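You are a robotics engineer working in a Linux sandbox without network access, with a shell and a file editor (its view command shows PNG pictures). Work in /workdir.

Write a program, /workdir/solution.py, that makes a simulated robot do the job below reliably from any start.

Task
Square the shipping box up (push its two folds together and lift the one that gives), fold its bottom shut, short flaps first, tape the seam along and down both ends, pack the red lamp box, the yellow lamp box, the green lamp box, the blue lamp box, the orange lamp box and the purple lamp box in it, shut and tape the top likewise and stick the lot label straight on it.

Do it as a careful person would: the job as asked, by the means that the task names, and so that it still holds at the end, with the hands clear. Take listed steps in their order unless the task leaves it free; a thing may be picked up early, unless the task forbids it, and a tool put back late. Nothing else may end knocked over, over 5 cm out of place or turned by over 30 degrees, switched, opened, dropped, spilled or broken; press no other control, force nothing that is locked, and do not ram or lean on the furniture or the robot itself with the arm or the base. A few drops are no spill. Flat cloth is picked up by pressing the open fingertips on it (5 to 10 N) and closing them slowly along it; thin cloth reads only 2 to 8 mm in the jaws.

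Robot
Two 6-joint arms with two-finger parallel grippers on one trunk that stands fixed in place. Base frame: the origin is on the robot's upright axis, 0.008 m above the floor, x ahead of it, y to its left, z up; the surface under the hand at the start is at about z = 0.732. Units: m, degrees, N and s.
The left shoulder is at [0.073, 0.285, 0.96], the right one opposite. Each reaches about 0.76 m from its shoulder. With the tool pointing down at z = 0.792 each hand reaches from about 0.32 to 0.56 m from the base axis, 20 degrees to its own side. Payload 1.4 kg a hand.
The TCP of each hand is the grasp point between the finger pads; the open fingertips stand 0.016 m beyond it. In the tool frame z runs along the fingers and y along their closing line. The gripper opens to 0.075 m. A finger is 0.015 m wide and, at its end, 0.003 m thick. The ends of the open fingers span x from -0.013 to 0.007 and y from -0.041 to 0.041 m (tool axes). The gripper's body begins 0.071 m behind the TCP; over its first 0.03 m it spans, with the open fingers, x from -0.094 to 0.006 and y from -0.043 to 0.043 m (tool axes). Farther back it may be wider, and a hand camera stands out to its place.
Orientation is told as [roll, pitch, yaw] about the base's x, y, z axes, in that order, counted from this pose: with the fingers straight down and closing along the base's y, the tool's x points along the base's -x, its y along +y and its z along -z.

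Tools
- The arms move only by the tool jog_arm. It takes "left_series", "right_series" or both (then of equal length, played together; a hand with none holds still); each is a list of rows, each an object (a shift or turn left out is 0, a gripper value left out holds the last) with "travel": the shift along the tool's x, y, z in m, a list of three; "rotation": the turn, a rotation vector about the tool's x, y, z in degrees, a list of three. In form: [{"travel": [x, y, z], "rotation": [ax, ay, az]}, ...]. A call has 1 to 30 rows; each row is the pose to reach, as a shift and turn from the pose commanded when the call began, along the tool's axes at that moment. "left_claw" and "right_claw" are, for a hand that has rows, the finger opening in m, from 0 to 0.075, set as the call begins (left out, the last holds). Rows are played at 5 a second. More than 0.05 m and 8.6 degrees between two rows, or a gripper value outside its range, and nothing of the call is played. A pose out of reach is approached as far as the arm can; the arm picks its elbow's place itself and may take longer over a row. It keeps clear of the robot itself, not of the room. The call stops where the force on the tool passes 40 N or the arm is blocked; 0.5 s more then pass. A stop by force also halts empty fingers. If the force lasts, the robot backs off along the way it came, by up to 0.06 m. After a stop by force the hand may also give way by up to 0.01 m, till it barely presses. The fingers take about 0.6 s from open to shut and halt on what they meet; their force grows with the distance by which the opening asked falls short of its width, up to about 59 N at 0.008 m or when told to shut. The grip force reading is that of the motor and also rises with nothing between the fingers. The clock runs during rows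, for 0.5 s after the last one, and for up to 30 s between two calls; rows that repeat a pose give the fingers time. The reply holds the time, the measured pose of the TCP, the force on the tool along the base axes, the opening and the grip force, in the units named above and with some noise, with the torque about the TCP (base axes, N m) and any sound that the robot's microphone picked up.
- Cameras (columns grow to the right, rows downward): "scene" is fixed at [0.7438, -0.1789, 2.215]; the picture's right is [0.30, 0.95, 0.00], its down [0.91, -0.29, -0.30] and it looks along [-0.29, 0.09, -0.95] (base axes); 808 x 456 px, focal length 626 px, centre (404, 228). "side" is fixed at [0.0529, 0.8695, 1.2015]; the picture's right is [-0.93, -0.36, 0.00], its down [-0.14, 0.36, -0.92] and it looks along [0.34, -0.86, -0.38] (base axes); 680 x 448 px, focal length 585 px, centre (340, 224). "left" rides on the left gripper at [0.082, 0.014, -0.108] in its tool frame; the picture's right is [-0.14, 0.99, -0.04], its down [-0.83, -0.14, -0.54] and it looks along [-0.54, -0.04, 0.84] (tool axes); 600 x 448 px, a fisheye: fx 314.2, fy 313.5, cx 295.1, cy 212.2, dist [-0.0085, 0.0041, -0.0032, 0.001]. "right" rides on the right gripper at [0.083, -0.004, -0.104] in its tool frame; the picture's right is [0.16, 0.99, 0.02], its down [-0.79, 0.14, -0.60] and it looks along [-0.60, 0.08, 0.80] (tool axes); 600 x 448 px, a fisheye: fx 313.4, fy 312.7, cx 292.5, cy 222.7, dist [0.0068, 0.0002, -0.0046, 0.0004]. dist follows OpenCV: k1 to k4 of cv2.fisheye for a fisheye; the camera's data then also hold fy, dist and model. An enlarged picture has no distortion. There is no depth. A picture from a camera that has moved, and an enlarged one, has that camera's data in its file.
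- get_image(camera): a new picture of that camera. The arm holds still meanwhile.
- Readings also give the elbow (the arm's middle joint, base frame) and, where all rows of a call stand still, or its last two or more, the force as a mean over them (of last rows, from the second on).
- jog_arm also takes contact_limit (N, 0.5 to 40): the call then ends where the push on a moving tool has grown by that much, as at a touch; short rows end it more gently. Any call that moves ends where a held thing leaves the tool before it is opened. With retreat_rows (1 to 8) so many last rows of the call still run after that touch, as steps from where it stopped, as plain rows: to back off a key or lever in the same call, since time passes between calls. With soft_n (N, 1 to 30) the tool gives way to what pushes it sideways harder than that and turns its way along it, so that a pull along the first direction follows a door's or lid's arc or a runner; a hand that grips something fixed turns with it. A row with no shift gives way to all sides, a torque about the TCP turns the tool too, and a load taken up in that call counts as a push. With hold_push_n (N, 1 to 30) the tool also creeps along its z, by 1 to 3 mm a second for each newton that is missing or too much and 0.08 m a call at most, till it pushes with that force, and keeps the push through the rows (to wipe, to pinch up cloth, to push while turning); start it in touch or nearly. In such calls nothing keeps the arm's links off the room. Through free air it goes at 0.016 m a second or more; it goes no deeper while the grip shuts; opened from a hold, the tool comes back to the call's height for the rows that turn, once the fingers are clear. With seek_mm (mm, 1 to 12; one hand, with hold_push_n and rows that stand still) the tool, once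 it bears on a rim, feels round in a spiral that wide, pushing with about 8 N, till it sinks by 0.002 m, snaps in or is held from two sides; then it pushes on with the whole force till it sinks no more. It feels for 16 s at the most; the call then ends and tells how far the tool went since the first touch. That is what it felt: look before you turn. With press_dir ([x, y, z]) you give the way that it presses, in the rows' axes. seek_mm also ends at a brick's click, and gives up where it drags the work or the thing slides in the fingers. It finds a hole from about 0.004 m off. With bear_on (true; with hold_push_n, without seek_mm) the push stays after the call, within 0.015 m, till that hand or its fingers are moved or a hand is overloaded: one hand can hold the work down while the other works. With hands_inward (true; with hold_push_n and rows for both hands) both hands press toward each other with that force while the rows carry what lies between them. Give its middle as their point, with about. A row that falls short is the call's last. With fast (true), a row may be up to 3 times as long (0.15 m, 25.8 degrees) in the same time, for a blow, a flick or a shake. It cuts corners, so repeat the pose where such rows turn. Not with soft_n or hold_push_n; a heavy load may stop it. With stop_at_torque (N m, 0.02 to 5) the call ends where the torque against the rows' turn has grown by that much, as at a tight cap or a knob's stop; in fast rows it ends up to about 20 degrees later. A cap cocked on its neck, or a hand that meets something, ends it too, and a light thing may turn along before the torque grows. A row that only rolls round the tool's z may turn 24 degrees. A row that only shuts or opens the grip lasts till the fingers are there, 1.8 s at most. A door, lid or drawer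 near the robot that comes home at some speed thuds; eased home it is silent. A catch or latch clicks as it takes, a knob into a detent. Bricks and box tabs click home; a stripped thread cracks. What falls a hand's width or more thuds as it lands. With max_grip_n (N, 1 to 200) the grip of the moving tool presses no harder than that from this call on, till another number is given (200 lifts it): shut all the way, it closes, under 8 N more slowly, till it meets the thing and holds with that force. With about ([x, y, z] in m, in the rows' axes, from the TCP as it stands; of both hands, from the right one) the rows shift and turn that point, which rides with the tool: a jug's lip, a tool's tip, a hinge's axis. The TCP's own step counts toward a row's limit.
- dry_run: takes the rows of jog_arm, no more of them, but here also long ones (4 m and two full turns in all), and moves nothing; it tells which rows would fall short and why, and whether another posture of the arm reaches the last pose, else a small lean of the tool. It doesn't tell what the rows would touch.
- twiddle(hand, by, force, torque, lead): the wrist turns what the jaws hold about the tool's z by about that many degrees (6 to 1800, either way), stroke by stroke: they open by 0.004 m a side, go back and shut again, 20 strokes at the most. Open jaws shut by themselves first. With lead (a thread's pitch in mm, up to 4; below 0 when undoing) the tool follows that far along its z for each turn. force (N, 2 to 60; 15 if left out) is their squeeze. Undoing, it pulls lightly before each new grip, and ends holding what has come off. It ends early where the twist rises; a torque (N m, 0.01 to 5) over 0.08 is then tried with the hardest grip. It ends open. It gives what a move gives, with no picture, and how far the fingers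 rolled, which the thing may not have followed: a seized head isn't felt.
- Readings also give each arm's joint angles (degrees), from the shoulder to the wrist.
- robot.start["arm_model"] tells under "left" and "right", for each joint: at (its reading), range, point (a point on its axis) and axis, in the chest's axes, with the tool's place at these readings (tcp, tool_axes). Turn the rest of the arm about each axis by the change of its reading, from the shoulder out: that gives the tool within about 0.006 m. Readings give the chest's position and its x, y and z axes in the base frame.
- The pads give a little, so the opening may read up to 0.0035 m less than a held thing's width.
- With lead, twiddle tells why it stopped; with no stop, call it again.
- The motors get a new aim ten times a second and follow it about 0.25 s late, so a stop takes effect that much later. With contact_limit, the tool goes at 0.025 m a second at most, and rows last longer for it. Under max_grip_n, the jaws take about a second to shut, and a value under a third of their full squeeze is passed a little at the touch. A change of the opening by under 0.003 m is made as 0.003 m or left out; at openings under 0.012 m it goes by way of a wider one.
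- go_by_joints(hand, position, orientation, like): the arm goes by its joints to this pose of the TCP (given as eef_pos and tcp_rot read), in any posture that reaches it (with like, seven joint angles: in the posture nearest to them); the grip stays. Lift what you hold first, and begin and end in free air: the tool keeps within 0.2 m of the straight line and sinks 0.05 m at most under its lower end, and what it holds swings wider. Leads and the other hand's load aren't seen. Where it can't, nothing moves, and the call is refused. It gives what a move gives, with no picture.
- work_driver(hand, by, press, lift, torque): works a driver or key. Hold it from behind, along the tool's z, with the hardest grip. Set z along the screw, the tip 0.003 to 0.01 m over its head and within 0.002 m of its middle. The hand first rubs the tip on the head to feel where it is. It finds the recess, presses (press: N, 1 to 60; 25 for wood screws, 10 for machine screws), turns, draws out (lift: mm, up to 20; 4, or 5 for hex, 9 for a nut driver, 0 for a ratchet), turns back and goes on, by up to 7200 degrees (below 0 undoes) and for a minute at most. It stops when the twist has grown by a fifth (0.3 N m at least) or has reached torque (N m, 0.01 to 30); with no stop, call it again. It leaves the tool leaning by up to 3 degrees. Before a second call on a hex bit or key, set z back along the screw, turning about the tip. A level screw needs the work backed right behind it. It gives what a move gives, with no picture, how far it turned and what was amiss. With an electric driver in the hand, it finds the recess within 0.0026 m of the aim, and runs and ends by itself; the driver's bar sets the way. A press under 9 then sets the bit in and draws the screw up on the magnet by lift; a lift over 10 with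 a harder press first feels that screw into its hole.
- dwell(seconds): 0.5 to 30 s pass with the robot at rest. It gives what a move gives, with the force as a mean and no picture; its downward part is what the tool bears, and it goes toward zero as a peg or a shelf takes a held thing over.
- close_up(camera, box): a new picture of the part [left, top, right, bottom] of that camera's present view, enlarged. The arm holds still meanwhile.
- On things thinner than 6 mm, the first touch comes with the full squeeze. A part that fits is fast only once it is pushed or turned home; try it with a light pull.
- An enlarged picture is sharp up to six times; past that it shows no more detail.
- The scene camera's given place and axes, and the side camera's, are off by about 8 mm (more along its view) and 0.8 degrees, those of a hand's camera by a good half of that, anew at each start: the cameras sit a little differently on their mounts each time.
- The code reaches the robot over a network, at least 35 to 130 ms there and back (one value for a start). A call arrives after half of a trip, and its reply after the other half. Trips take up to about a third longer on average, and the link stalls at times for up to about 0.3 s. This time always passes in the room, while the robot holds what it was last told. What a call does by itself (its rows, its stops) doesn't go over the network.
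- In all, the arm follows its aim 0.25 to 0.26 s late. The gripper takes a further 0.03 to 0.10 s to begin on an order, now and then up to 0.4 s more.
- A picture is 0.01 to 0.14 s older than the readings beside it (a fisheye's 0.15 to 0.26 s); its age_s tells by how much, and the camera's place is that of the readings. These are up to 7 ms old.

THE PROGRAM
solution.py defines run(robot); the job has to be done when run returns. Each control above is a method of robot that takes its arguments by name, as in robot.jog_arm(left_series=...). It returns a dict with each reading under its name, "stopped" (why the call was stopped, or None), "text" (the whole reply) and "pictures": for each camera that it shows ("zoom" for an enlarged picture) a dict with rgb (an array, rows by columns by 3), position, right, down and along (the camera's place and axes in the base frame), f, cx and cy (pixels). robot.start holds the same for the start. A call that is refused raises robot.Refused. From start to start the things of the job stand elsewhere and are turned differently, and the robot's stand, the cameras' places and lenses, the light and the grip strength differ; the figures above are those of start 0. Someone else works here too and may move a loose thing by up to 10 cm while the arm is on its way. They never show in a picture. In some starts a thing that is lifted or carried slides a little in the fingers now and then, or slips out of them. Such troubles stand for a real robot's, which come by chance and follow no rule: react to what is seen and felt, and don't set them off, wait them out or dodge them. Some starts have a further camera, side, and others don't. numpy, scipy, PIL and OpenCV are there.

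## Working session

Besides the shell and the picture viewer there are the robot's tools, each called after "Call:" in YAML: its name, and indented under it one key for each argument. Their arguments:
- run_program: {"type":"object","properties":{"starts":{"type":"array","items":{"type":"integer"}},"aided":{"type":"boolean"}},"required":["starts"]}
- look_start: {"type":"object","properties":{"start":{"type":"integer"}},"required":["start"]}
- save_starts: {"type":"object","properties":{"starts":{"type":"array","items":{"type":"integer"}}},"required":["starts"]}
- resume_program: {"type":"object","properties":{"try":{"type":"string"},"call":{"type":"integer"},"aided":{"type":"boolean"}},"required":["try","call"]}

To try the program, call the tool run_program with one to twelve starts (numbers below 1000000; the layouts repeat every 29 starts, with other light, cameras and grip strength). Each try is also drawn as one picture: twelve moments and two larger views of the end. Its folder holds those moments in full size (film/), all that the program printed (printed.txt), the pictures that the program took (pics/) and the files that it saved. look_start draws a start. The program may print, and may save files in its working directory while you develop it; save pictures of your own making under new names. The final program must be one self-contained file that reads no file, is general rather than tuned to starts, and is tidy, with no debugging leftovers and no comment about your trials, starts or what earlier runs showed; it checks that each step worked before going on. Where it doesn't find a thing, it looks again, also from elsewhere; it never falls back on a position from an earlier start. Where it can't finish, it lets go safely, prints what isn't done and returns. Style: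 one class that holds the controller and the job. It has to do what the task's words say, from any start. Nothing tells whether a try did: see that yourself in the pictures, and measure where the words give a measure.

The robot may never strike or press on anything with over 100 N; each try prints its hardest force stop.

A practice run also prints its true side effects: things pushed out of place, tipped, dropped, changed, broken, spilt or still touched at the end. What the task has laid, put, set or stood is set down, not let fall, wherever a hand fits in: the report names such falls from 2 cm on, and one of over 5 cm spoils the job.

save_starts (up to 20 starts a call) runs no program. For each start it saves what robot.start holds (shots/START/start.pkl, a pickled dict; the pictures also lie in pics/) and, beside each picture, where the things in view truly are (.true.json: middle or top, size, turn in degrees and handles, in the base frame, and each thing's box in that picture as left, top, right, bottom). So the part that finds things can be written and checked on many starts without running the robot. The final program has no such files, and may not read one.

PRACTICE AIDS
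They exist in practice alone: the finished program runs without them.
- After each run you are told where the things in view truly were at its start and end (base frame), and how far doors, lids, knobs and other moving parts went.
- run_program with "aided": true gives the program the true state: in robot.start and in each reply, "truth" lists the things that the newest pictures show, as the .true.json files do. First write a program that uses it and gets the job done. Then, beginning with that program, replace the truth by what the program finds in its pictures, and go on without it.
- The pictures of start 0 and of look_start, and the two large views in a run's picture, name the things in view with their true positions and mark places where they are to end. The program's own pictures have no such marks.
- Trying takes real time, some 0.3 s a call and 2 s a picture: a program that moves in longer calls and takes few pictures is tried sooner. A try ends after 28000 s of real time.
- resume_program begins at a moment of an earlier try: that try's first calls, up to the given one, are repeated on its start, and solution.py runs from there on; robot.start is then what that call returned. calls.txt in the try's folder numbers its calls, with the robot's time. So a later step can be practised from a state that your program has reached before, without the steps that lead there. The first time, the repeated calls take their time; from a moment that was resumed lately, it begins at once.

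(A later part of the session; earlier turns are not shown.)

```bash
cd /workdir && cat src/55_square.py src/90_job.py src/40_survey.py
```

```text
    # ------------------------------------------------------------------ squaring the carton up

    def fold_aims(self, place, points, tilts=(28, 15), squeeze=0, down=0, across=0):
        """Aims with the shut fingertips on the two folds, which lie at these points (along u, up)."""
        u, a = mix(place[2], X, Y), mix(place[2], Y, -X)
        tips = [vec(*place[:2], self.table) + along * u + across * a + up * Z for along, up in points]
        push = squeeze * unit(tips[1] - tips[0])
        return {hand: self.leaned(hand, aim(tip, spin(-SIDE[hand] * tilt * a) @ frame(-Z, -u), force), u, range(8, 45, 7))
                for hand, tip, tilt, force in zip(HANDS, tips, tilts, (push - down * Z, -push))}

    def opening_aims(self, place, rise, tip):
        """The right wall has risen off the table by rise degrees, and the front wall by tip."""
        hinge = vec(LENGTH / 2 + 0.002, 0.002)
        points = [hinge + 0.222 * mix(tip, -X, Y)[:2], hinge + 0.15 * mix(rise, X, Y)[:2]]
        tilts = np.interp(tip, (0, 15, 55), (28, 40, 45)), np.interp(rise, (28, 56, 90), (15, 38, 46))
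        return self.fold_aims(place, points, tilts, np.interp(rise + tip, (30, 70), (6, 3)))

    def lift_aim(self, crease, yaw, pitch, skew, depth=0.047):
        """A pinch on a long flap that points down toward its crease by pitch degrees."""
        u, inward = mix(yaw, X, Y), mix(pitch, mix(yaw, Y, -X), -Z)
        return aim(crease - (FLAP - depth) * inward, frame(mix(skew, inward, u), np.cross(u, inward)))

    def upper_crease(self, place):
        corner = place[3] if len(place) > 3 else 90
        return (vec(*place[:2], self.table + 1.5 * BOARD) + WIDTH * mix(corner, mix(place[2], X, Y), Z)
                - HEIGHT / 2 * mix(place[2], Y, -X))

    def lift_ease(self, place, pitch, skew):
        aims = [self.lift_aim(self.upper_crease(place), place[2], pitch, skew, depth) for depth in (0.047, -0.02)]
        return self.ease("left", aims, ("carton", "arm"), 0.05) - (pitch + abs(skew)) / 200

    @staticmethod
    def sliding_way(start, end):
        """Places on the flat carton's way, which first leads off from the things at its right."""
        return [start, *np.linspace(start - 0.015 * mix(start[2], X, Y), end, 4)]

    def squaring_ease(self, place):
        """How well the carton can be brought to a place and opened there."""
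        gaps = [self.gap(wire(self.lying_carton(*step)[6:]), ("carton", "table"))
                for step in self.sliding_way(self.places["carton"], place)]
        free = min(1, gaps[-1] / 0.025, self.on_map(self.inland, place) / 0.02 - 3) + 100 * min(0, min(gaps) - min(gaps[0], 0.015))
        if free < 0:
            return free - 9
        steps = [self.fold_aims(place, FOLDS + vec((-0.011, 0), (0.011, 0)), down=5)]
        steps += [self.opening_aims(place, *angles) for angles in ((30, 0), (56, 34), (90, 53), (90, 0))]
        lift = max(self.lift_ease(place, pitch, skew) for pitch, skew in ((8, 14), (20, 20)))
        return free + self.ease_of_both(steps, ["carton"]) + lift - 2 * np.linalg.norm((place - (0.42, 0.07, -88)) * (1, 1, 0.003))

    def reach_folds(self, plan):
        """Sets the fingertips down beside the flat carton, after a last look. plan gives their tilts and place across."""
        outside = FOLDS + vec((-0.011, 0.003), (0.011, 0.003))
        for _ in range(4):
            before, hold = self.places["carton"], plan()
            for hand, goal in self.fold_aims(before, outside + (0, 0.1), **hold).items():
                self.travel(hand, goal, 0)
            place = self.locate("carton", "left")
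            above, beside = (self.fold_aims(place, outside + (0, up), **hold) for up in (0.1, 0))
            if (all(np.linalg.norm(self.pose(hand).p - above[hand].p) < 0.015 for hand in HANDS) and not self.things_moved()
                    and self.ease_of_both([beside], ["carton"]) > 0):
                self.move_both([above, beside], 0.012)
                return hold
        raise RuntimeError("the hands don't get at the carton's folds")

    def slide_carton(self, end):
        """Takes the flat carton between the fingertips and slides it to a place."""
        def hold_of(numbers):
            return {"tilts": numbers[:2], "across": numbers[2]}

        def score(numbers):
            steps = [self.fold_aims(place, FOLDS + vec((-0.011, 0), (0.011, 0)), **hold_of(numbers))
                     for place in self.sliding_way(self.places["carton"], end)]
            footing = min(self.on_map(self.inland, aims["left"].p) for aims in steps)
            return (self.ease_of_both(steps, ["carton"]) + min(1, footing / 0.02)
                    - np.abs(numbers - (15, 3, -0.02)) @ (0.005, 0.005, 1))

        hold = self.reach_folds(lambda: hold_of(self.choose(score, [(-10, 22), (-25, 10), (-0.115, 0.04)], 8, 6)))
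        way = self.sliding_way(self.places["carton"], end)
        beside = [self.fold_aims(way[0], FOLDS + vec((-out, 0), (out, 0.003)), down=2, **hold) for out in (0.011, -0.001)]
        self.move_both(beside, 0.005)
        self.move_both([self.fold_aims(place, FOLDS + vec((0, 0), (0, 0.003)), squeeze=4, down=1.5, **hold) for place in way])
        self.move_both([self.fold_aims(end, FOLDS + vec((-0.011, up), (0.011, up)), **hold) for up in (0.004, 0.1)])
        self.note("carton", end)

    def folds_held(self, place):
        """Whether the carton is still between the fingertips: if one slips off, the left one runs on."""
        return (self.pose("left").p[:2] - place[:2]) @ mix(place[2], X, Y)[:2] < FOLDS[0, 0] + 0.008

    def touch_right_fold(self, place, height):
        """Sets the right fingertips against the fold's edge at a height that is measured up from the table."""
        def aims(out, up, squeeze=0):
            return self.fold_aims(place, FOLDS + vec((0, 0), (out, up)), squeeze=squeeze, down=3)

        self.move_both([aims(0.01, 0.003), aims(0.01, -0.009)], 0.005)
        tip = self.pose("right")
        wanted = min(tip.p[2] - self.table, 0.003) + height - np.abs(tip.R[2]) @ (0.0065, 0.006, 0)
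        up = wanted + 0.001
        for _ in range(4):
            self.move_both([aims(0.008, up), aims(-0.001, up), aims(0, up, 5)], 0.004)
            miss = self.table + wanted - self.pose("right").p[2]
            P("fold", round(miss, 4))
            if abs(miss) < 0.0013 or not self.folds_held(place):
                break
            up += 0.8 * miss
        return self.folds_held(place)

    def crack_open(self, place):
        """Lifts the right fold a little and pushes the folds together. It tells whether the carton gave."""
        def apart():
            return np.linalg.norm(self.pose("left").p - self.pose("right").p)

        self.move_both([self.fold_aims(place, FOLDS + vec((-0.011, 0), (0.011, 0.003)), down=3)], 0.005)
        for _ in range(3):
            if not self.touch_right_fold(place, next(self.fold_heights)):
                break
            lying, flat = {hand: arm.goal for hand, arm in self.arms.items()}, apart()
            raised = [FOLDS[0], FOLDS[0] + flat * mix(12, X, Y)[:2]]
            self.move_both([{hand: goal._replace(force=1.6 * goal.force) for hand, goal in lying.items()}])
            for squeeze in range(8, 27, 3):
                self.move_both([self.fold_aims(place, raised, squeeze=squeeze, down=3 + squeeze / 8)] * 2, 0.008, 3)
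                if apart() < flat - 0.002 - 0.0007 * squeeze:
                    P(squeeze, round(flat - apart(), 4))
                    return apart() > flat - 0.003 * squeeze
            self.move_both([self.fold_aims(place, raised, squeeze=5, down=3), lying], 0.008, 3)
        return False

    def square_up(self):
        """Opens the carton so far past square that it springs back to square. It tells whether it did."""
        best = self.choose(self.squaring_ease, [(0.39, 0.53), (-0.08, 0.28), (-115, -60)], 12)
        if self.squaring_ease(best) > self.squaring_ease(self.places["carton"]) + 0.06:
            self.slide_carton(best)
        self.reach_folds(dict)
        place = self.places["carton"]
        gave = self.crack_open(place)
        if gave:
            self.move_both([self.opening_aims(place, *angles)
                            for angles in ((30, 0), (32, 15), (42, 27), (56, 34), (75, 40), (90, 45), (90, 53))])
            self.call("dwell", seconds=8)
            self.move_both([self.opening_aims(place, 90, tip) for tip in (45, 30, 20, 10, 0)])
            self.note("carton", vec(*place, 90))
        u = mix(place[2], X, Y)
        self.move_both([{hand: shifted(self.arms[hand].goal, by)
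                         for hand, by in zip(HANDS, (0.03 * Z - 0.025 * u, 0.02 * Z + 0.04 * gave * u))}])
        for hand in HANDS:
            self.stand_back(hand)
        opened = self.spot_carton(self.look("scene", self.patch(vec(*place[:2], self.table), 0.25, 0.3, 0.05).reshape(-1, 3)),
                                  vec(*place, 90), 0.1) if gave else None
        P(place, opened)
        self.short("squared")
        if opened is None or opened[3] < 45:
            self.locate("carton", "left", place)
            return False
        self.note("carton", opened)
        return True

    def stand_up(self):
        """Takes the lying carton by a bottom flap and stands it on its top flaps."""
        place, target = self.places["carton"], self.work_place()
        pitch, skew = self.choose(lambda angles: self.lift_ease(place, *angles), [(5, 25), (12, 22)])
        crease, yaw = self.upper_crease(place), place[2]
        pinch = self.lift_aim(crease, yaw, pitch, skew)
        self.travel("left", shifted(pinch, -0.075 * mix(yaw, Y, -X)), 0.05)
        self.move({"left": [pinch]})
        self.grip("left", 0)
        a = mix(target[2], Y, -X)
        edge = vec(*target[:2], self.table + 0.011) - 0.06 * a
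        arc = [self.lift_aim(edge + 0.241 * mix(angle + 39.5, -a, Z), target[2], 66, skew) for angle in (63, 72, 82, 92)]
        self.move({"left": [self.lift_aim(crease + 0.11 * Z, yaw, 50, skew), shifted(arc[0], 0.02 * Z)]}, 0.012)
        self.peek("carried")
        self.move({"left": arc[:1]}, 0.004)
        self.peek("set")
        self.grip("left", 0.035)
        self.move({"left": arc[1:]}, 0.008)
        self.move({"left": [shifted(arc[-1], 0.07 * Z - 0.01 * a)]})
        del self.obstacles["carton"]
        self.note("box", target)
        self.stand_back("left")
        P(target)
        self.locate("box", "left")

    # ------------------------------------------------------------------ the job

    def steps(self):
        return [("find the things", self.survey),
                ("lay the tape gun ready", lambda: self.shift_gun(self.parking_place())),
                ("square the box up", partial(self.insist, self.square_up, "the carton doesn't open")),
                ("stand it on its head", self.stand_up),
                ("fold its bottom shut", self.shut_flaps),
                ("tape its bottom", self.tape),
                ("turn it over", self.turn_over),
                *((f"pack the {title(name)}", partial(self.pack, name, slot)) for name, slot in zip(HUES, SLOTS)),
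                ("slide the box back", lambda: self.slide_box(self.work_place())),
                ("fold its top shut", self.shut_flaps),
                ("tape its top", self.tape),
                ("put the tape gun back", self.put_gun_back),
                ("stick the label on", self.stick_label)]

    def let_go(self, hand):
        """Sets down what a hand bears, or draws it off what it touches, and folds the arm away."""
        arm = self.arms[hand]
        if arm.load:
            self.set_down(hand, self.places[arm.load.name], min(OPEN, self.opening(hand) + 0.02))
        else:
            self.move({hand: [self.pose(hand)]})
            self.grip(hand, 0.03)
            self.move({hand: [shifted(arm.goal, 0.05 * Z - 0.03 * arm.goal.R[:, 2])]})
        self.stand_back(hand)

    def run(self):
        steps = self.steps()
        try:
            while steps:
                steps[0][1]()
                del steps[0]
        except (RuntimeError, InterruptedError, self.robot.Refused) as trouble:
            print(f"Stopped, as {trouble}. Not done: {', '.join(what for what, _ in steps)}.")
            for hand in HANDS:
                with suppress(RuntimeError, InterruptedError, self.robot.Refused):
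                    self.let_go(hand)

    # ------------------------------------------------------------------ finding the things

    def learn_card_colour(self, view):
        pixels = self.project(view, self.patch(vec(0.48, 0, self.table), 0.26, 0.36))
        rgb = self.sample(self.smooth(view), pixels)[self.sample(self.unhidden(view), pixels) > 0.5]
        tint = self.tint(rgb)
        warm = (tint[:, 0] > tint[:, 2] + 0.02) & (tint[:, 1] > tint[:, 2] + 0.015) & (tint[:, 2] > 0.2)
        self.card = dict.fromkeys(self.lenses, np.median(rgb[warm & (rgb[:, 0] > 0.6 * np.percentile(rgb[:, 0], 90))], 0))

    def spot_carton(self, view, guess, reach):
        """The place of the lying carton. A guess with a fourth number is of one that has been opened by that angle."""
        def shape(place):
            return [corners(block) for block in self.lying_carton(*place)]
        flat = len(guess) == 3
        likeness = self.likeness(view, self.card[view.camera], 0.028, 0.4) if flat else self.shaded_card(view)
        place, score = self.search(view, likeness, shape, guess, reach, guess[2] + np.arange(-51, 52, 3))
        place, met = self.fit([view], [likeness], self.flat_faces if flat else shape, place, (0.02, 0.02, 5, 20)[:len(guess)])
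        return place if score > 0.4 and met > 0.5 else None

    def spot_box(self, view, guess, reach):
        """The place of the standing box, whose flaps may lean a little more or less than thought."""
        def shape(numbers):
            return [corners(block) for block in self.standing_box(numbers[:4], numbers[4:])]
        likeness, guess, spreads = self.shaded_card(view), np.r_[guess, self.flaps], (0.01, 0.01, 4, 2, 2, 2, 2, 2)
        place, met = self.fit([view], [likeness], shape, guess, spreads)
        if met < 0.7:
            start, _ = self.search(view, likeness, shape, guess, reach, guess[2] + np.arange(-48, 49, 4))
            place, met = max((place, met), self.fit([view], [likeness], shape, start, spreads), key=lambda fit: fit[1])
        P("   box", place.round(3), round(met, 2))
        return place[:4] if met > 0.5 else None

    def spot_gun(self, view, guess, reach):
        def shape(place):
            return self.gun_faces(*self.lying_gun(place))
        likeness = self.only_hue(view, "blue")
        place, score = self.search(view, likeness, shape, guess, reach, np.arange(-180, 180, 6))
        place, met = self.fit([view], [likeness], shape, place, (0.01, 0.01, 10), (8, 4))
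        return place if score > 0.5 and met > 0.5 else None

    def spot_label(self, view, guess, reach):
        def shape(place):
            return [corners(self.label_block(place))]
        likeness = self.paper(view, self.label_block(guess).centre)
        place, score = self.search(view, likeness, shape, guess, reach, np.arange(-180, 0, 6))
        place, met = self.fit([view], [likeness], shape, place, (0.01, 0.01, 10, 0.001), (8, 4))
        return place if score > 0.5 and met > 0.55 else None

    def spot_lamp(self, name, view, guess, reach):
        """The place of a lamp box by its upper face, which glare may make pale."""
        def top(place):
            return [corners(self.lamp_block(place))[slice(4) if place[5] else slice(1, 8, 2)]]
        size = min(150, np.ptp(self.project(view, top(vec(*guess[:5], 0))[0]), axis=0).mean())
        kernel, light = np.ones((2 * int(size / 12) + 1,) * 2), self.smooth(view).max(-1)
        for palest in (0.33, 0.2):
            likeness = self.hue_likeness(view, name, palest)
            place, score = self.search(view, cv2.morphologyEx(likeness, cv2.MORPH_CLOSE, kernel), top, guess, reach,
                                       np.arange(0, 90 + guess[5], 10), LAMP_SIDE if guess[5] else LAMP_HEIGHT)
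            middle = self.project(view, self.patch(top(place)[0].mean(0), 0.015, 0.015, 0.002))
            lit = np.clip(20 * (light / (1 + np.percentile(self.sample(light, middle), 35)) - 0.8), -1, likeness)
            place, met = self.fit([view], [cv2.morphologyEx(np.float32(lit), cv2.MORPH_CLOSE, kernel)], top, place,
                                  (0.01, 0.01, 20, 0.001, 0.0003, 0), (int(size / 8) + 3, 4))
            if score > 0.55 and met > 0.55:
                return place
        return None

    def looks(self, hand, area, near):
        """Views of an area: as things stand, with the arm out of the way, and from its hand."""
        if near:
            yield self.look(hand)
        yield self.look("scene", area)
        self.stand_back(hand, area)
        yield self.look("scene", area)
        for middle in area[[12, 6, 8, 18, 16]]:
            for q in self.viewpoints(hand, middle + (area - area.mean(0)) / 4, 2, 0.35):
                self.travel(hand, self.pose_at(hand, q))
                yield self.look(hand)

    def locate(self, name, hand, guess=None, reach=0.13, near=False):
        """Finds a thing that lies within reach of where it was last seen, or of a guess."""
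        spot, size = {"carton": (self.spot_carton, 0.2), "box": (self.spot_box, 0.12), "gun": (self.spot_gun, 0.08),
                      "label": (self.spot_label, 0.04)}.get(name, (partial(self.spot_lamp, name), 0.02))
        guess = self.places[name] if guess is None else guess
        area = self.patch(vec(*guess[:2], self.table + 0.05), reach + size, reach + size, (reach + size) / 2)
        for view in self.looks(hand, area.reshape(-1, 3), near):
            place = spot(view, guess, reach)
            if place is not None:
                return self.note(name, place)
        raise RuntimeError(f"the {title(name)} isn't to be seen")

    def follow_box(self):
        """Keeps track of the box while a hand holds it."""
        place = self.places["box"]
        area = self.patch(vec(*place[:2], self.table + 0.1), 0.2, 0.2, 0.2).reshape(-1, 3)
        seen = self.spot_box(self.look("scene", area), place, 0.07)
        self.note("box", place if seen is None else seen)

    def approach(self, name, aims_at, claw=0, near=False):
        """Brings hands to the aims for a thing's place, and looks again till the thing is still in that place."""
        for _ in range(5):
            goals = aims_at(self.places[name])
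            for hand, goal in goals.items():
                self.travel(hand, goal, claw)
            new = aims_at(self.locate(name, hand, near=near))
            if all(alike(goals[hand], new[hand]) for hand in goals):
                for hand in goals:
                    if not alike(self.pose(hand), new[hand]):
                        self.travel(hand, new[hand], claw)
                return self.places[name]
        raise RuntimeError(f"the {title(name)} doesn't stay in its place")

    def things_moved(self):
        """Looks over the lamp boxes that stand on the table, and tells whether one has been moved."""
        view, moved = self.look("scene", self.patch(vec(0.48, -0.3, self.table), 0.25, 0.35, 0.05).reshape(-1, 3)), False
        for name in HUES.keys() & self.obstacles.keys():
            place = self.spot_lamp(name, view, self.places[name], 0.12)
            if place is not None and np.linalg.norm((place - self.places[name])[:2]) > 0.012:
                moved = True
                self.note(name, place)
        return moved

    def note(self, name, place):
        """Keeps a thing's place in mind, also as an obstacle."""
        self.places[name] = place
        if name == "carton":
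            self.obstacles[name] = self.lying_carton(*place)
        elif name == "box":
            self.obstacles[name] = self.standing_box(place)
        elif name == "gun":
            self.obstacles[name] = self.gun_blocks(*self.lying_gun(place))
        elif name == "label":
            self.obstacles[name] = [self.label_block(place)]
            if place[3] < ON_BOTTOM - 0.02:
                self.obstacles["feeder"] = [self.feeder_block(place)]
        else:
            self.obstacles[name] = [self.lamp_block(place)]
        return place

    def map_table(self, views):
        """Maps the table's top and what stands on it besides the things of the job."""
        def distances(mask):
            return MAP_CELL * cv2.distanceTransform(np.uint8(~mask), cv2.DIST_L2, 5)

        def wide_parts(mask, *size):
            return cv2.morphologyEx(np.uint8(mask), cv2.MORPH_OPEN, np.ones(size)) > 0

        grid = self.patch(vec(*(MAP_CORNER + (0.6, 1)), self.table), 0.6, 1, MAP_CELL)
        bare, covered = np.zeros((2,) + grid.shape[:2], bool)
        for view in views:
            pixels = self.project(view, grid)
            hue, saturation, value, table = self.hues(view)
            things = self.outline(view, [corners(block._replace(half=block.half + 0.015))
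                                         for name in (*self.places, "feeder") for block in self.obstacles[name]])[0]
            seen = self.unhidden(view)
            bare |= self.sample(seen * (np.abs(hue - table) < 12) * (saturation > 0.35) * (value > 0.06), pixels) > 0.5
            covered |= self.sample(seen * (1 - things), pixels) > 0.5
        rim = cv2.convexHull(np.int32(np.argwhere(wide_parts(bare & (grid[..., 0] > 0.2), 5, 5))[:, ::-1]))
        top = cv2.fillConvexPoly(np.zeros(bare.shape, np.uint8), rim, 1) > 0
        low = wide_parts(top & covered & ~bare, 3, 3)
        tall = wide_parts(low | (~top & (grid[..., 0] > 0.7)), 11, 45)
        self.inland, self.clutter = distances(~top), [(distances(low), FEEDER[2]), (distances(tall), 0.27)]
        R = spin(-wrap(cv2.minAreaRect(rim)[2], 90) * Z)
        wall = (grid[top] @ R[:, 1]).min() - 0.04
        self.obstacles["room"] = [Block((wall - 0.5) * R[:, 1] + Z, R, vec(2, 0.5, 1))]
        self.obstacles["table"] = [Block(vec(0.8, 0, self.table - 0.5), np.eye(3), vec(0.6, 1, 0.5))]

    def survey(self):
        """Finds everything that the job needs."""
        for hand in HANDS:
            self.stand_back(hand)
        self.learn_card_colour(self.look("scene"))
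        self.calibrate()
        self.home = self.locate("gun", "left", vec(0.46, 0.33, 0), 0.26)
        self.locate("label", "left", vec(0.46, 0.48, 0, FEEDER[2]), 0.24)
        for name in HUES:
            self.locate(name, "right", vec(0.5, -0.34, 0, LAMP_SIDE, LAMP_HEIGHT, 0), 0.3)
        self.map_table([self.look("scene")])
        for hand in HANDS:
            self.feel_table(hand)
```

```bash
cd /workdir && cat src/10_kin.py; cat dev/d44.py; cat tools/dev.py; cat tools/ed.py
```

```text
    # ------------------------------------------------------------------ the arms' geometry

    def read_arm(self, hand):
        """Link lengths and joint ranges from the robot's own model of an arm."""
        model = self.robot.start["arm_model"][hand]
        chest = np.array(self.robot.start["chest position"])
        points, axes = np.array(model["point"])[JOINTS] + chest, unit(np.array(model["axis"])[JOINTS])
        tool = np.array(model["tool_axes"]).T
        wrist = points[5] + axes[5] * ((points[4] - points[5]) @ axes[5])
        links = np.diff([*points[1:4], wrist], axis=0)
        low, high = np.array(model["range"], float)[JOINTS].T
        low[2] = BENT_ELBOW
        return SimpleNamespace(
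            base=vec(*points[0, :2], points[1, 2]), shoulder=np.linalg.norm((points[1] - points[0])[:2]),
            links=np.linalg.norm(np.cross(links, axes[1]), axis=1),
            wrist=tool.T @ (wrist - chest - model["tcp"]) - TIP * Z, low=low + 1.5, high=high - 1.5,
            sign=np.sign([axes[0, 2], 1, 1, 1, axes[4] @ np.cross(axes[1], links[2]), axes[5] @ tool[:, 2]]),
            zero=np.zeros(6), offsets=np.zeros(6), shift=ZERO, claw=OPEN, load=None)

    def chain(self, hand, q):
        """Joint points, joint axes, tip and tool axes at the joint angles q (one posture or many)."""
        arm = self.arms[hand]
        g = np.moveaxis(arm.zero + arm.sign * q, -1, 0)[..., None]
        out, across = mix(g[0], X, Y), mix(g[0], Y, -X)
        points = [arm.base + 0 * out, arm.base + arm.shoulder * out]
        for length, pitch in zip(arm.links, np.cumsum(g[1:4], axis=0)):
            along = mix(pitch, out, -Z)
            points.append(points[-1] + length * along)
        fifth = np.cross(across, along)
        z = mix(g[4], along, np.cross(fifth, along))
        x = mix(g[5], fifth, np.cross(z, fifth))
        R = np.stack([x, np.cross(z, x), z], -1)
        axes = np.stack([Z + 0 * out, across, across, across, fifth, z], -2) * arm.sign[:, None]
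        return np.stack(points + points[-1:], -2), axes, points[-1] - R @ arm.wrist, R

    def joints_for(self, hand, p, R):
        """The joint angles at which a pose is read, and the room left to the joints' ends."""
        arm = self.arms[hand]
        wrist = p + R @ arm.wrist - arm.base
        azimuth = heading(wrist)
        out, across, z = mix(azimuth, X, Y), mix(azimuth, Y, -X), R[:, 2]
        along = unit(z - across * (z @ across))
        fifth = np.cross(across, along)
        upper, fore, last = arm.links
        reach = wrist - last * along - arm.shoulder * out
        span = np.linalg.norm(reach)
        rise = heading((reach @ out, reach[2]))
        first, second = (np.degrees(np.arccos(np.clip((a * a + span * span - b * b) / (2 * a * span), -1, 1)))
                         for a, b in ((upper, fore), (fore, upper)))
        pitches = np.diff([0, -rise - first, second - rise, heading((along @ out, -along[2]))])
        g = vec(azimuth, *pitches, angle_about(along, z, fifth), angle_about(fifth, R[:, 0], z))
        middle = (arm.low + arm.high) / 2
        q = middle + wrap(arm.sign * (g - arm.zero) - middle)
        return q, min((q - arm.low).min(), (arm.high - q).min()) + 500 * min(0, upper + fore - span)

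    def errors(self, hand, q):
        """How far the joints truly stand from their readings: by their zero errors and by sagging."""
        arm = self.arms[hand]
        pitches = np.cumsum((arm.zero + arm.sign * q)[..., 1:4], -1)
        return arm.offsets + np.cos(np.radians(pitches)) @ SAG

    def posture(self, hand, pose):
        """Like joints_for, for a pose that the hand is truly to take."""
        arm = self.arms[hand]
        q, room = self.joints_for(hand, pose[0] - arm.shift, pose[1])
        beyond = room - min((q - arm.low).min(), (arm.high - q).min())
        q = q - self.errors(hand, q)
        return q, min((q - arm.low).min(), (arm.high - q).min()) + beyond

    def pose_at(self, hand, q):
        """Where the hand truly is when its joints read q."""
        arm = self.arms[hand]
        p, R = self.chain(hand, q + self.errors(hand, q))[2:]
        return aim(p + arm.shift, R)

    def read_pose(self, hand):
        R = Rotation.from_euler("xyz", self.reply[hand + "_tcp_rot"], degrees=True).as_matrix() @ DOWN
        return self.reply[hand + "_eef_pos"] + TIP * R[:, 2], R

    def joints(self, hand):
        return self.joints_for(hand, *self.read_pose(hand))[0]

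    def pose(self, hand):
        return self.pose_at(hand, self.joints(hand))

    def opening(self, hand):
        return self.reply[hand + "_gripper_width"]

    def give(self, hand, q, goal):
        """How far the soft joints give under the aim's force and the hand's load."""
        points, axes, p, R = self.chain(hand, q + self.arms[hand].offsets)
        moments = np.cross(p - points, goal.force) + goal.moment
        load = self.arms[hand].load
        if load:
            moments += np.cross(p + R @ load.centre - points, load.weight * Z)
        return np.degrees((axes * moments).sum(1) / STIFFNESS)

    def command(self, hand, goal):
        """The joint command for an aim. Out of reach, the tool leans to keep its working point in place."""
        arm = self.arms[hand]
        q, _ = self.posture(hand, goal)
        give = self.give(hand, q, goal)
        low, high = np.maximum(arm.low, arm.low - give), np.minimum(arm.high, arm.high - give)
        if (q < low).any() or (q > high).any():
            def miss(trial):
                p, R = self.pose_at(hand, trial)[:2]
                point = arm.load.point if arm.load else ZERO
                return np.r_[1000 * (p - goal.p + (R - goal.R) @ point), 0.25 * unspin(R @ goal.R.T)]
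            q = least_squares(miss, np.clip(q, low + 0.1, high - 0.1), bounds=(low, high), max_nfev=25).x
        return np.clip(q + self.give(hand, q, goal), arm.low, arm.high)

    def room(self, hand, goal):
        """The degrees left to the joints' ends at an aim."""
        arm = self.arms[hand]
        q, room = self.posture(hand, goal)
        q = q + self.give(hand, q, goal)
        return min(room, (q - arm.low).min(), (arm.high - q).min())

    def leaned(self, hand, goal, axis, angles):
        """The aim with the tool turned about an axis by the first of these angles that leaves the joints room."""
        best, most = goal, -np.inf
        for angle in angles:
            trial = goal._replace(R=spin(angle * axis) @ goal.R)
            room = self.room(hand, trial)
            if room > most:
                best, most = trial, room
            if room > 9:
                break
        return best

    def balls(self, hand, q, claw=None, loaded=True):
        """Balls that fill an arm, its hand and what that holds (one posture or many)."""
        arm = self.arms[hand]
        half = (arm.claw if claw is None else claw) / 2
        parts = [rod((-0.044, 0, -0.186), (-0.044, 0, -0.116), 0.031), [(0.088, 0, -0.129, 0.022)],
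                 rod((-0.02, 0, -0.141), (0.07, 0, -0.131), 0.008)]
        parts += [rod((x, -0.033, -0.096), (x, 0.033, -0.096), 0.011) for x in (-0.004, -0.044, -0.084)]
        for side in (-1, 1):
            outline = vec((0.003, half + 0.02, -0.082), (0.003, half + 0.0015, -0.002),
                          (-0.006, half + 0.0015, -0.002), (-0.048, half + 0.008, -0.053),
                          (-0.092, half + 0.012, -0.075), (0.003, half + 0.02, -0.082)) * (1, side, 1)
            parts += [rod(start, end, 0.0025)[1:] for start, end in zip(outline, outline[1:])]
        parts = np.vstack(parts + ([arm.load.balls] if arm.load and loaded else []))
        points, axes, p, R = self.chain(hand, q + arm.offsets)
        shoulder, elbow, forearm, wrist = (points[..., i, :] for i in range(1, 5))
        crook = elbow + 0.074 * mix(43, unit(forearm - elbow), np.cross(unit(forearm - elbow), axes[..., 1, :]))
        motor = wrist + 0.068 * np.cross(unit(wrist - forearm), axes[..., 1, :])
        links = np.concatenate([[shoulder - 0.05 * Z], np.linspace(shoulder, elbow, 7), np.linspace(crook, forearm, 7),
                                np.linspace(wrist, motor, 3)])
        centres = np.concatenate([np.moveaxis(links, 0, -2), p[..., None, :] + parts[:, :3] @ np.swapaxes(R, -1, -2)], -2)
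        radii = np.r_[[0.045] * 8, 0.064, [0.039] * 6, [0.028] * 3, parts[:, 3]]
        return np.concatenate([centres + arm.shift, np.broadcast_to(radii, centres.shape[:-1])[..., None]], -1)

    @staticmethod
    def on_map(field, points):
        cells = np.clip(np.round((points[..., :2] - MAP_CORNER) / MAP_CELL).astype(int), 0, np.array(field.shape) - 1)
        return field[cells[..., 0], cells[..., 1]]

    def gap(self, balls, ignore=()):
        """How far sets of balls keep from the obstacles."""
        gaps = [block_gap(balls, block) for name, blocks in self.obstacles.items() if name not in ignore
                for block in blocks]
        for field, height in self.clutter:
            above = np.maximum(balls[..., 2] - self.table - height, 0)
            gaps.append((np.hypot(self.on_map(field, balls), above) - balls[..., 3]).min(-1))
        return np.min(gaps, 0)

    def clearance(self, hand, q, ignore=(), claw=None, touch=()):
        """How far postures keep from the obstacles, from the arm itself and from the space that the other arm needs.

        The fingers and what they hold may touch the obstacles named in touch.
        """
        balls = self.balls(hand, q, claw)
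        apart = np.linalg.norm(balls[..., :8, None, :3] - balls[..., None, 18::2, :3], axis=-1)
        gaps = [self.gap(balls[..., 2:, :], (*ignore, *touch)),
                (apart - balls[..., :8, 3:] - balls[..., None, 18::2, 3]).min((-1, -2))]
        body = balls[..., balls.reshape(-1, *balls.shape[-2:])[0, :, 3] > 0.005, :]
        gaps += [block_gap(body, block) for name in touch for block in self.obstacles[name]]
        if "arm" not in ignore:
            gaps.append(ball_gap(balls, self.balls(OTHER[hand], self.arms[OTHER[hand]].commanded)) - 0.02)
        return np.min(gaps, 0)

    def ease(self, hand, aims, ignore=(), claw=None, touch=("table",)):
        """How well a hand can take these aims: 1 with room to spare, below 0 where it can't."""
        room = min(self.room(hand, goal) for goal in aims)
        if room < -15:
            return room / 5
        gap = self.clearance(hand, np.array([self.posture(hand, goal)[0] for goal in aims]), ignore, claw, touch).min()
        return min(1, room / 8) / 2 + min(1, gap / 0.015) / 2 + min(0, room / 8, gap / 0.008)

    def ease_of_both(self, steps, ignore):
        return min(self.ease(hand, [aims[hand] for aims in steps], ("arm", *ignore), 0) for hand in HANDS)

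def main(s):
    place=s.places['carton']
    def log(tag):
        T=[((s.pose(h).p-s.arms[h].goal.p)@spin(place[2]*Z)*1000).round() for h in HANDS]
        for h in HANDS: s.look(h,corners(Block(s.pose(h).p,np.eye(3),np.full(3,.016))))
        s.short(tag); P(*T)
    for a in ((30, 0), (32, 15),(37,21), (38.5,23),(40,25), (42, 27)):
        s.move_both([s.opening_aims(place,*a)]); log(str(a))
"""dev.py script [runprefix call|tag]: builds solution.py = src + harness + dev/script.py"""
import sys,glob,pickle,base64,os; sys.path[:0]=['/workdir/tools']; import build
def text(script,state=None):
    return build.source()+open('/workdir/tools/harness.py').read()+f'STATE={state and base64.b64encode(state)!r}\n'+(open('/workdir/tools/logs.py').read() if os.path.exists('/workdir/tools/logs.py') else '')+open(f'/workdir/dev/{script}.py').read()
def getstate(run,key):
    d=glob.glob(f'/workdir/runs/{run}')+glob.glob(f'/workdir/runs/{run}*'); S=pickle.load(open(d[0]+'/log.pkl','rb'))['states']; n=int(key) if str(key).isdigit() else S[key]
    return d[0],n,S[n]
if __name__=='__main__':
    st=None
    if len(sys.argv)>2: d,n,st=getstate(*sys.argv[2:4]); print(d,n)
    open('/workdir/solution.py','w').write(text(sys.argv[1],st))
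def sub(f,a,b,n=1):
    f='/workdir/'+f if '/' in f else __import__('glob').glob(f'/workdir/src/{f}*')[0]; s=open(f).read()
    assert s.count(a)>=1 and (n==0 or s.count(a)==n),(f,a,s.count(a)); open(f,'w').write(s.replace(a,b))
def method(f,name,new):
    import re
    f=__import__('glob').glob(f'/workdir/src/{f}*')[0]; s=open(f).read()
    m=re.search(r'(    @staticmethod\n)?    def %s\(.*?\n\n(?=    def |    @|    # ---|\Z)'%name,s,re.S); assert m,name
    open(f,'w').write(s[:m.start()]+(new.strip('\n')+'\n\n' if new else '')+s[m.end():])
```

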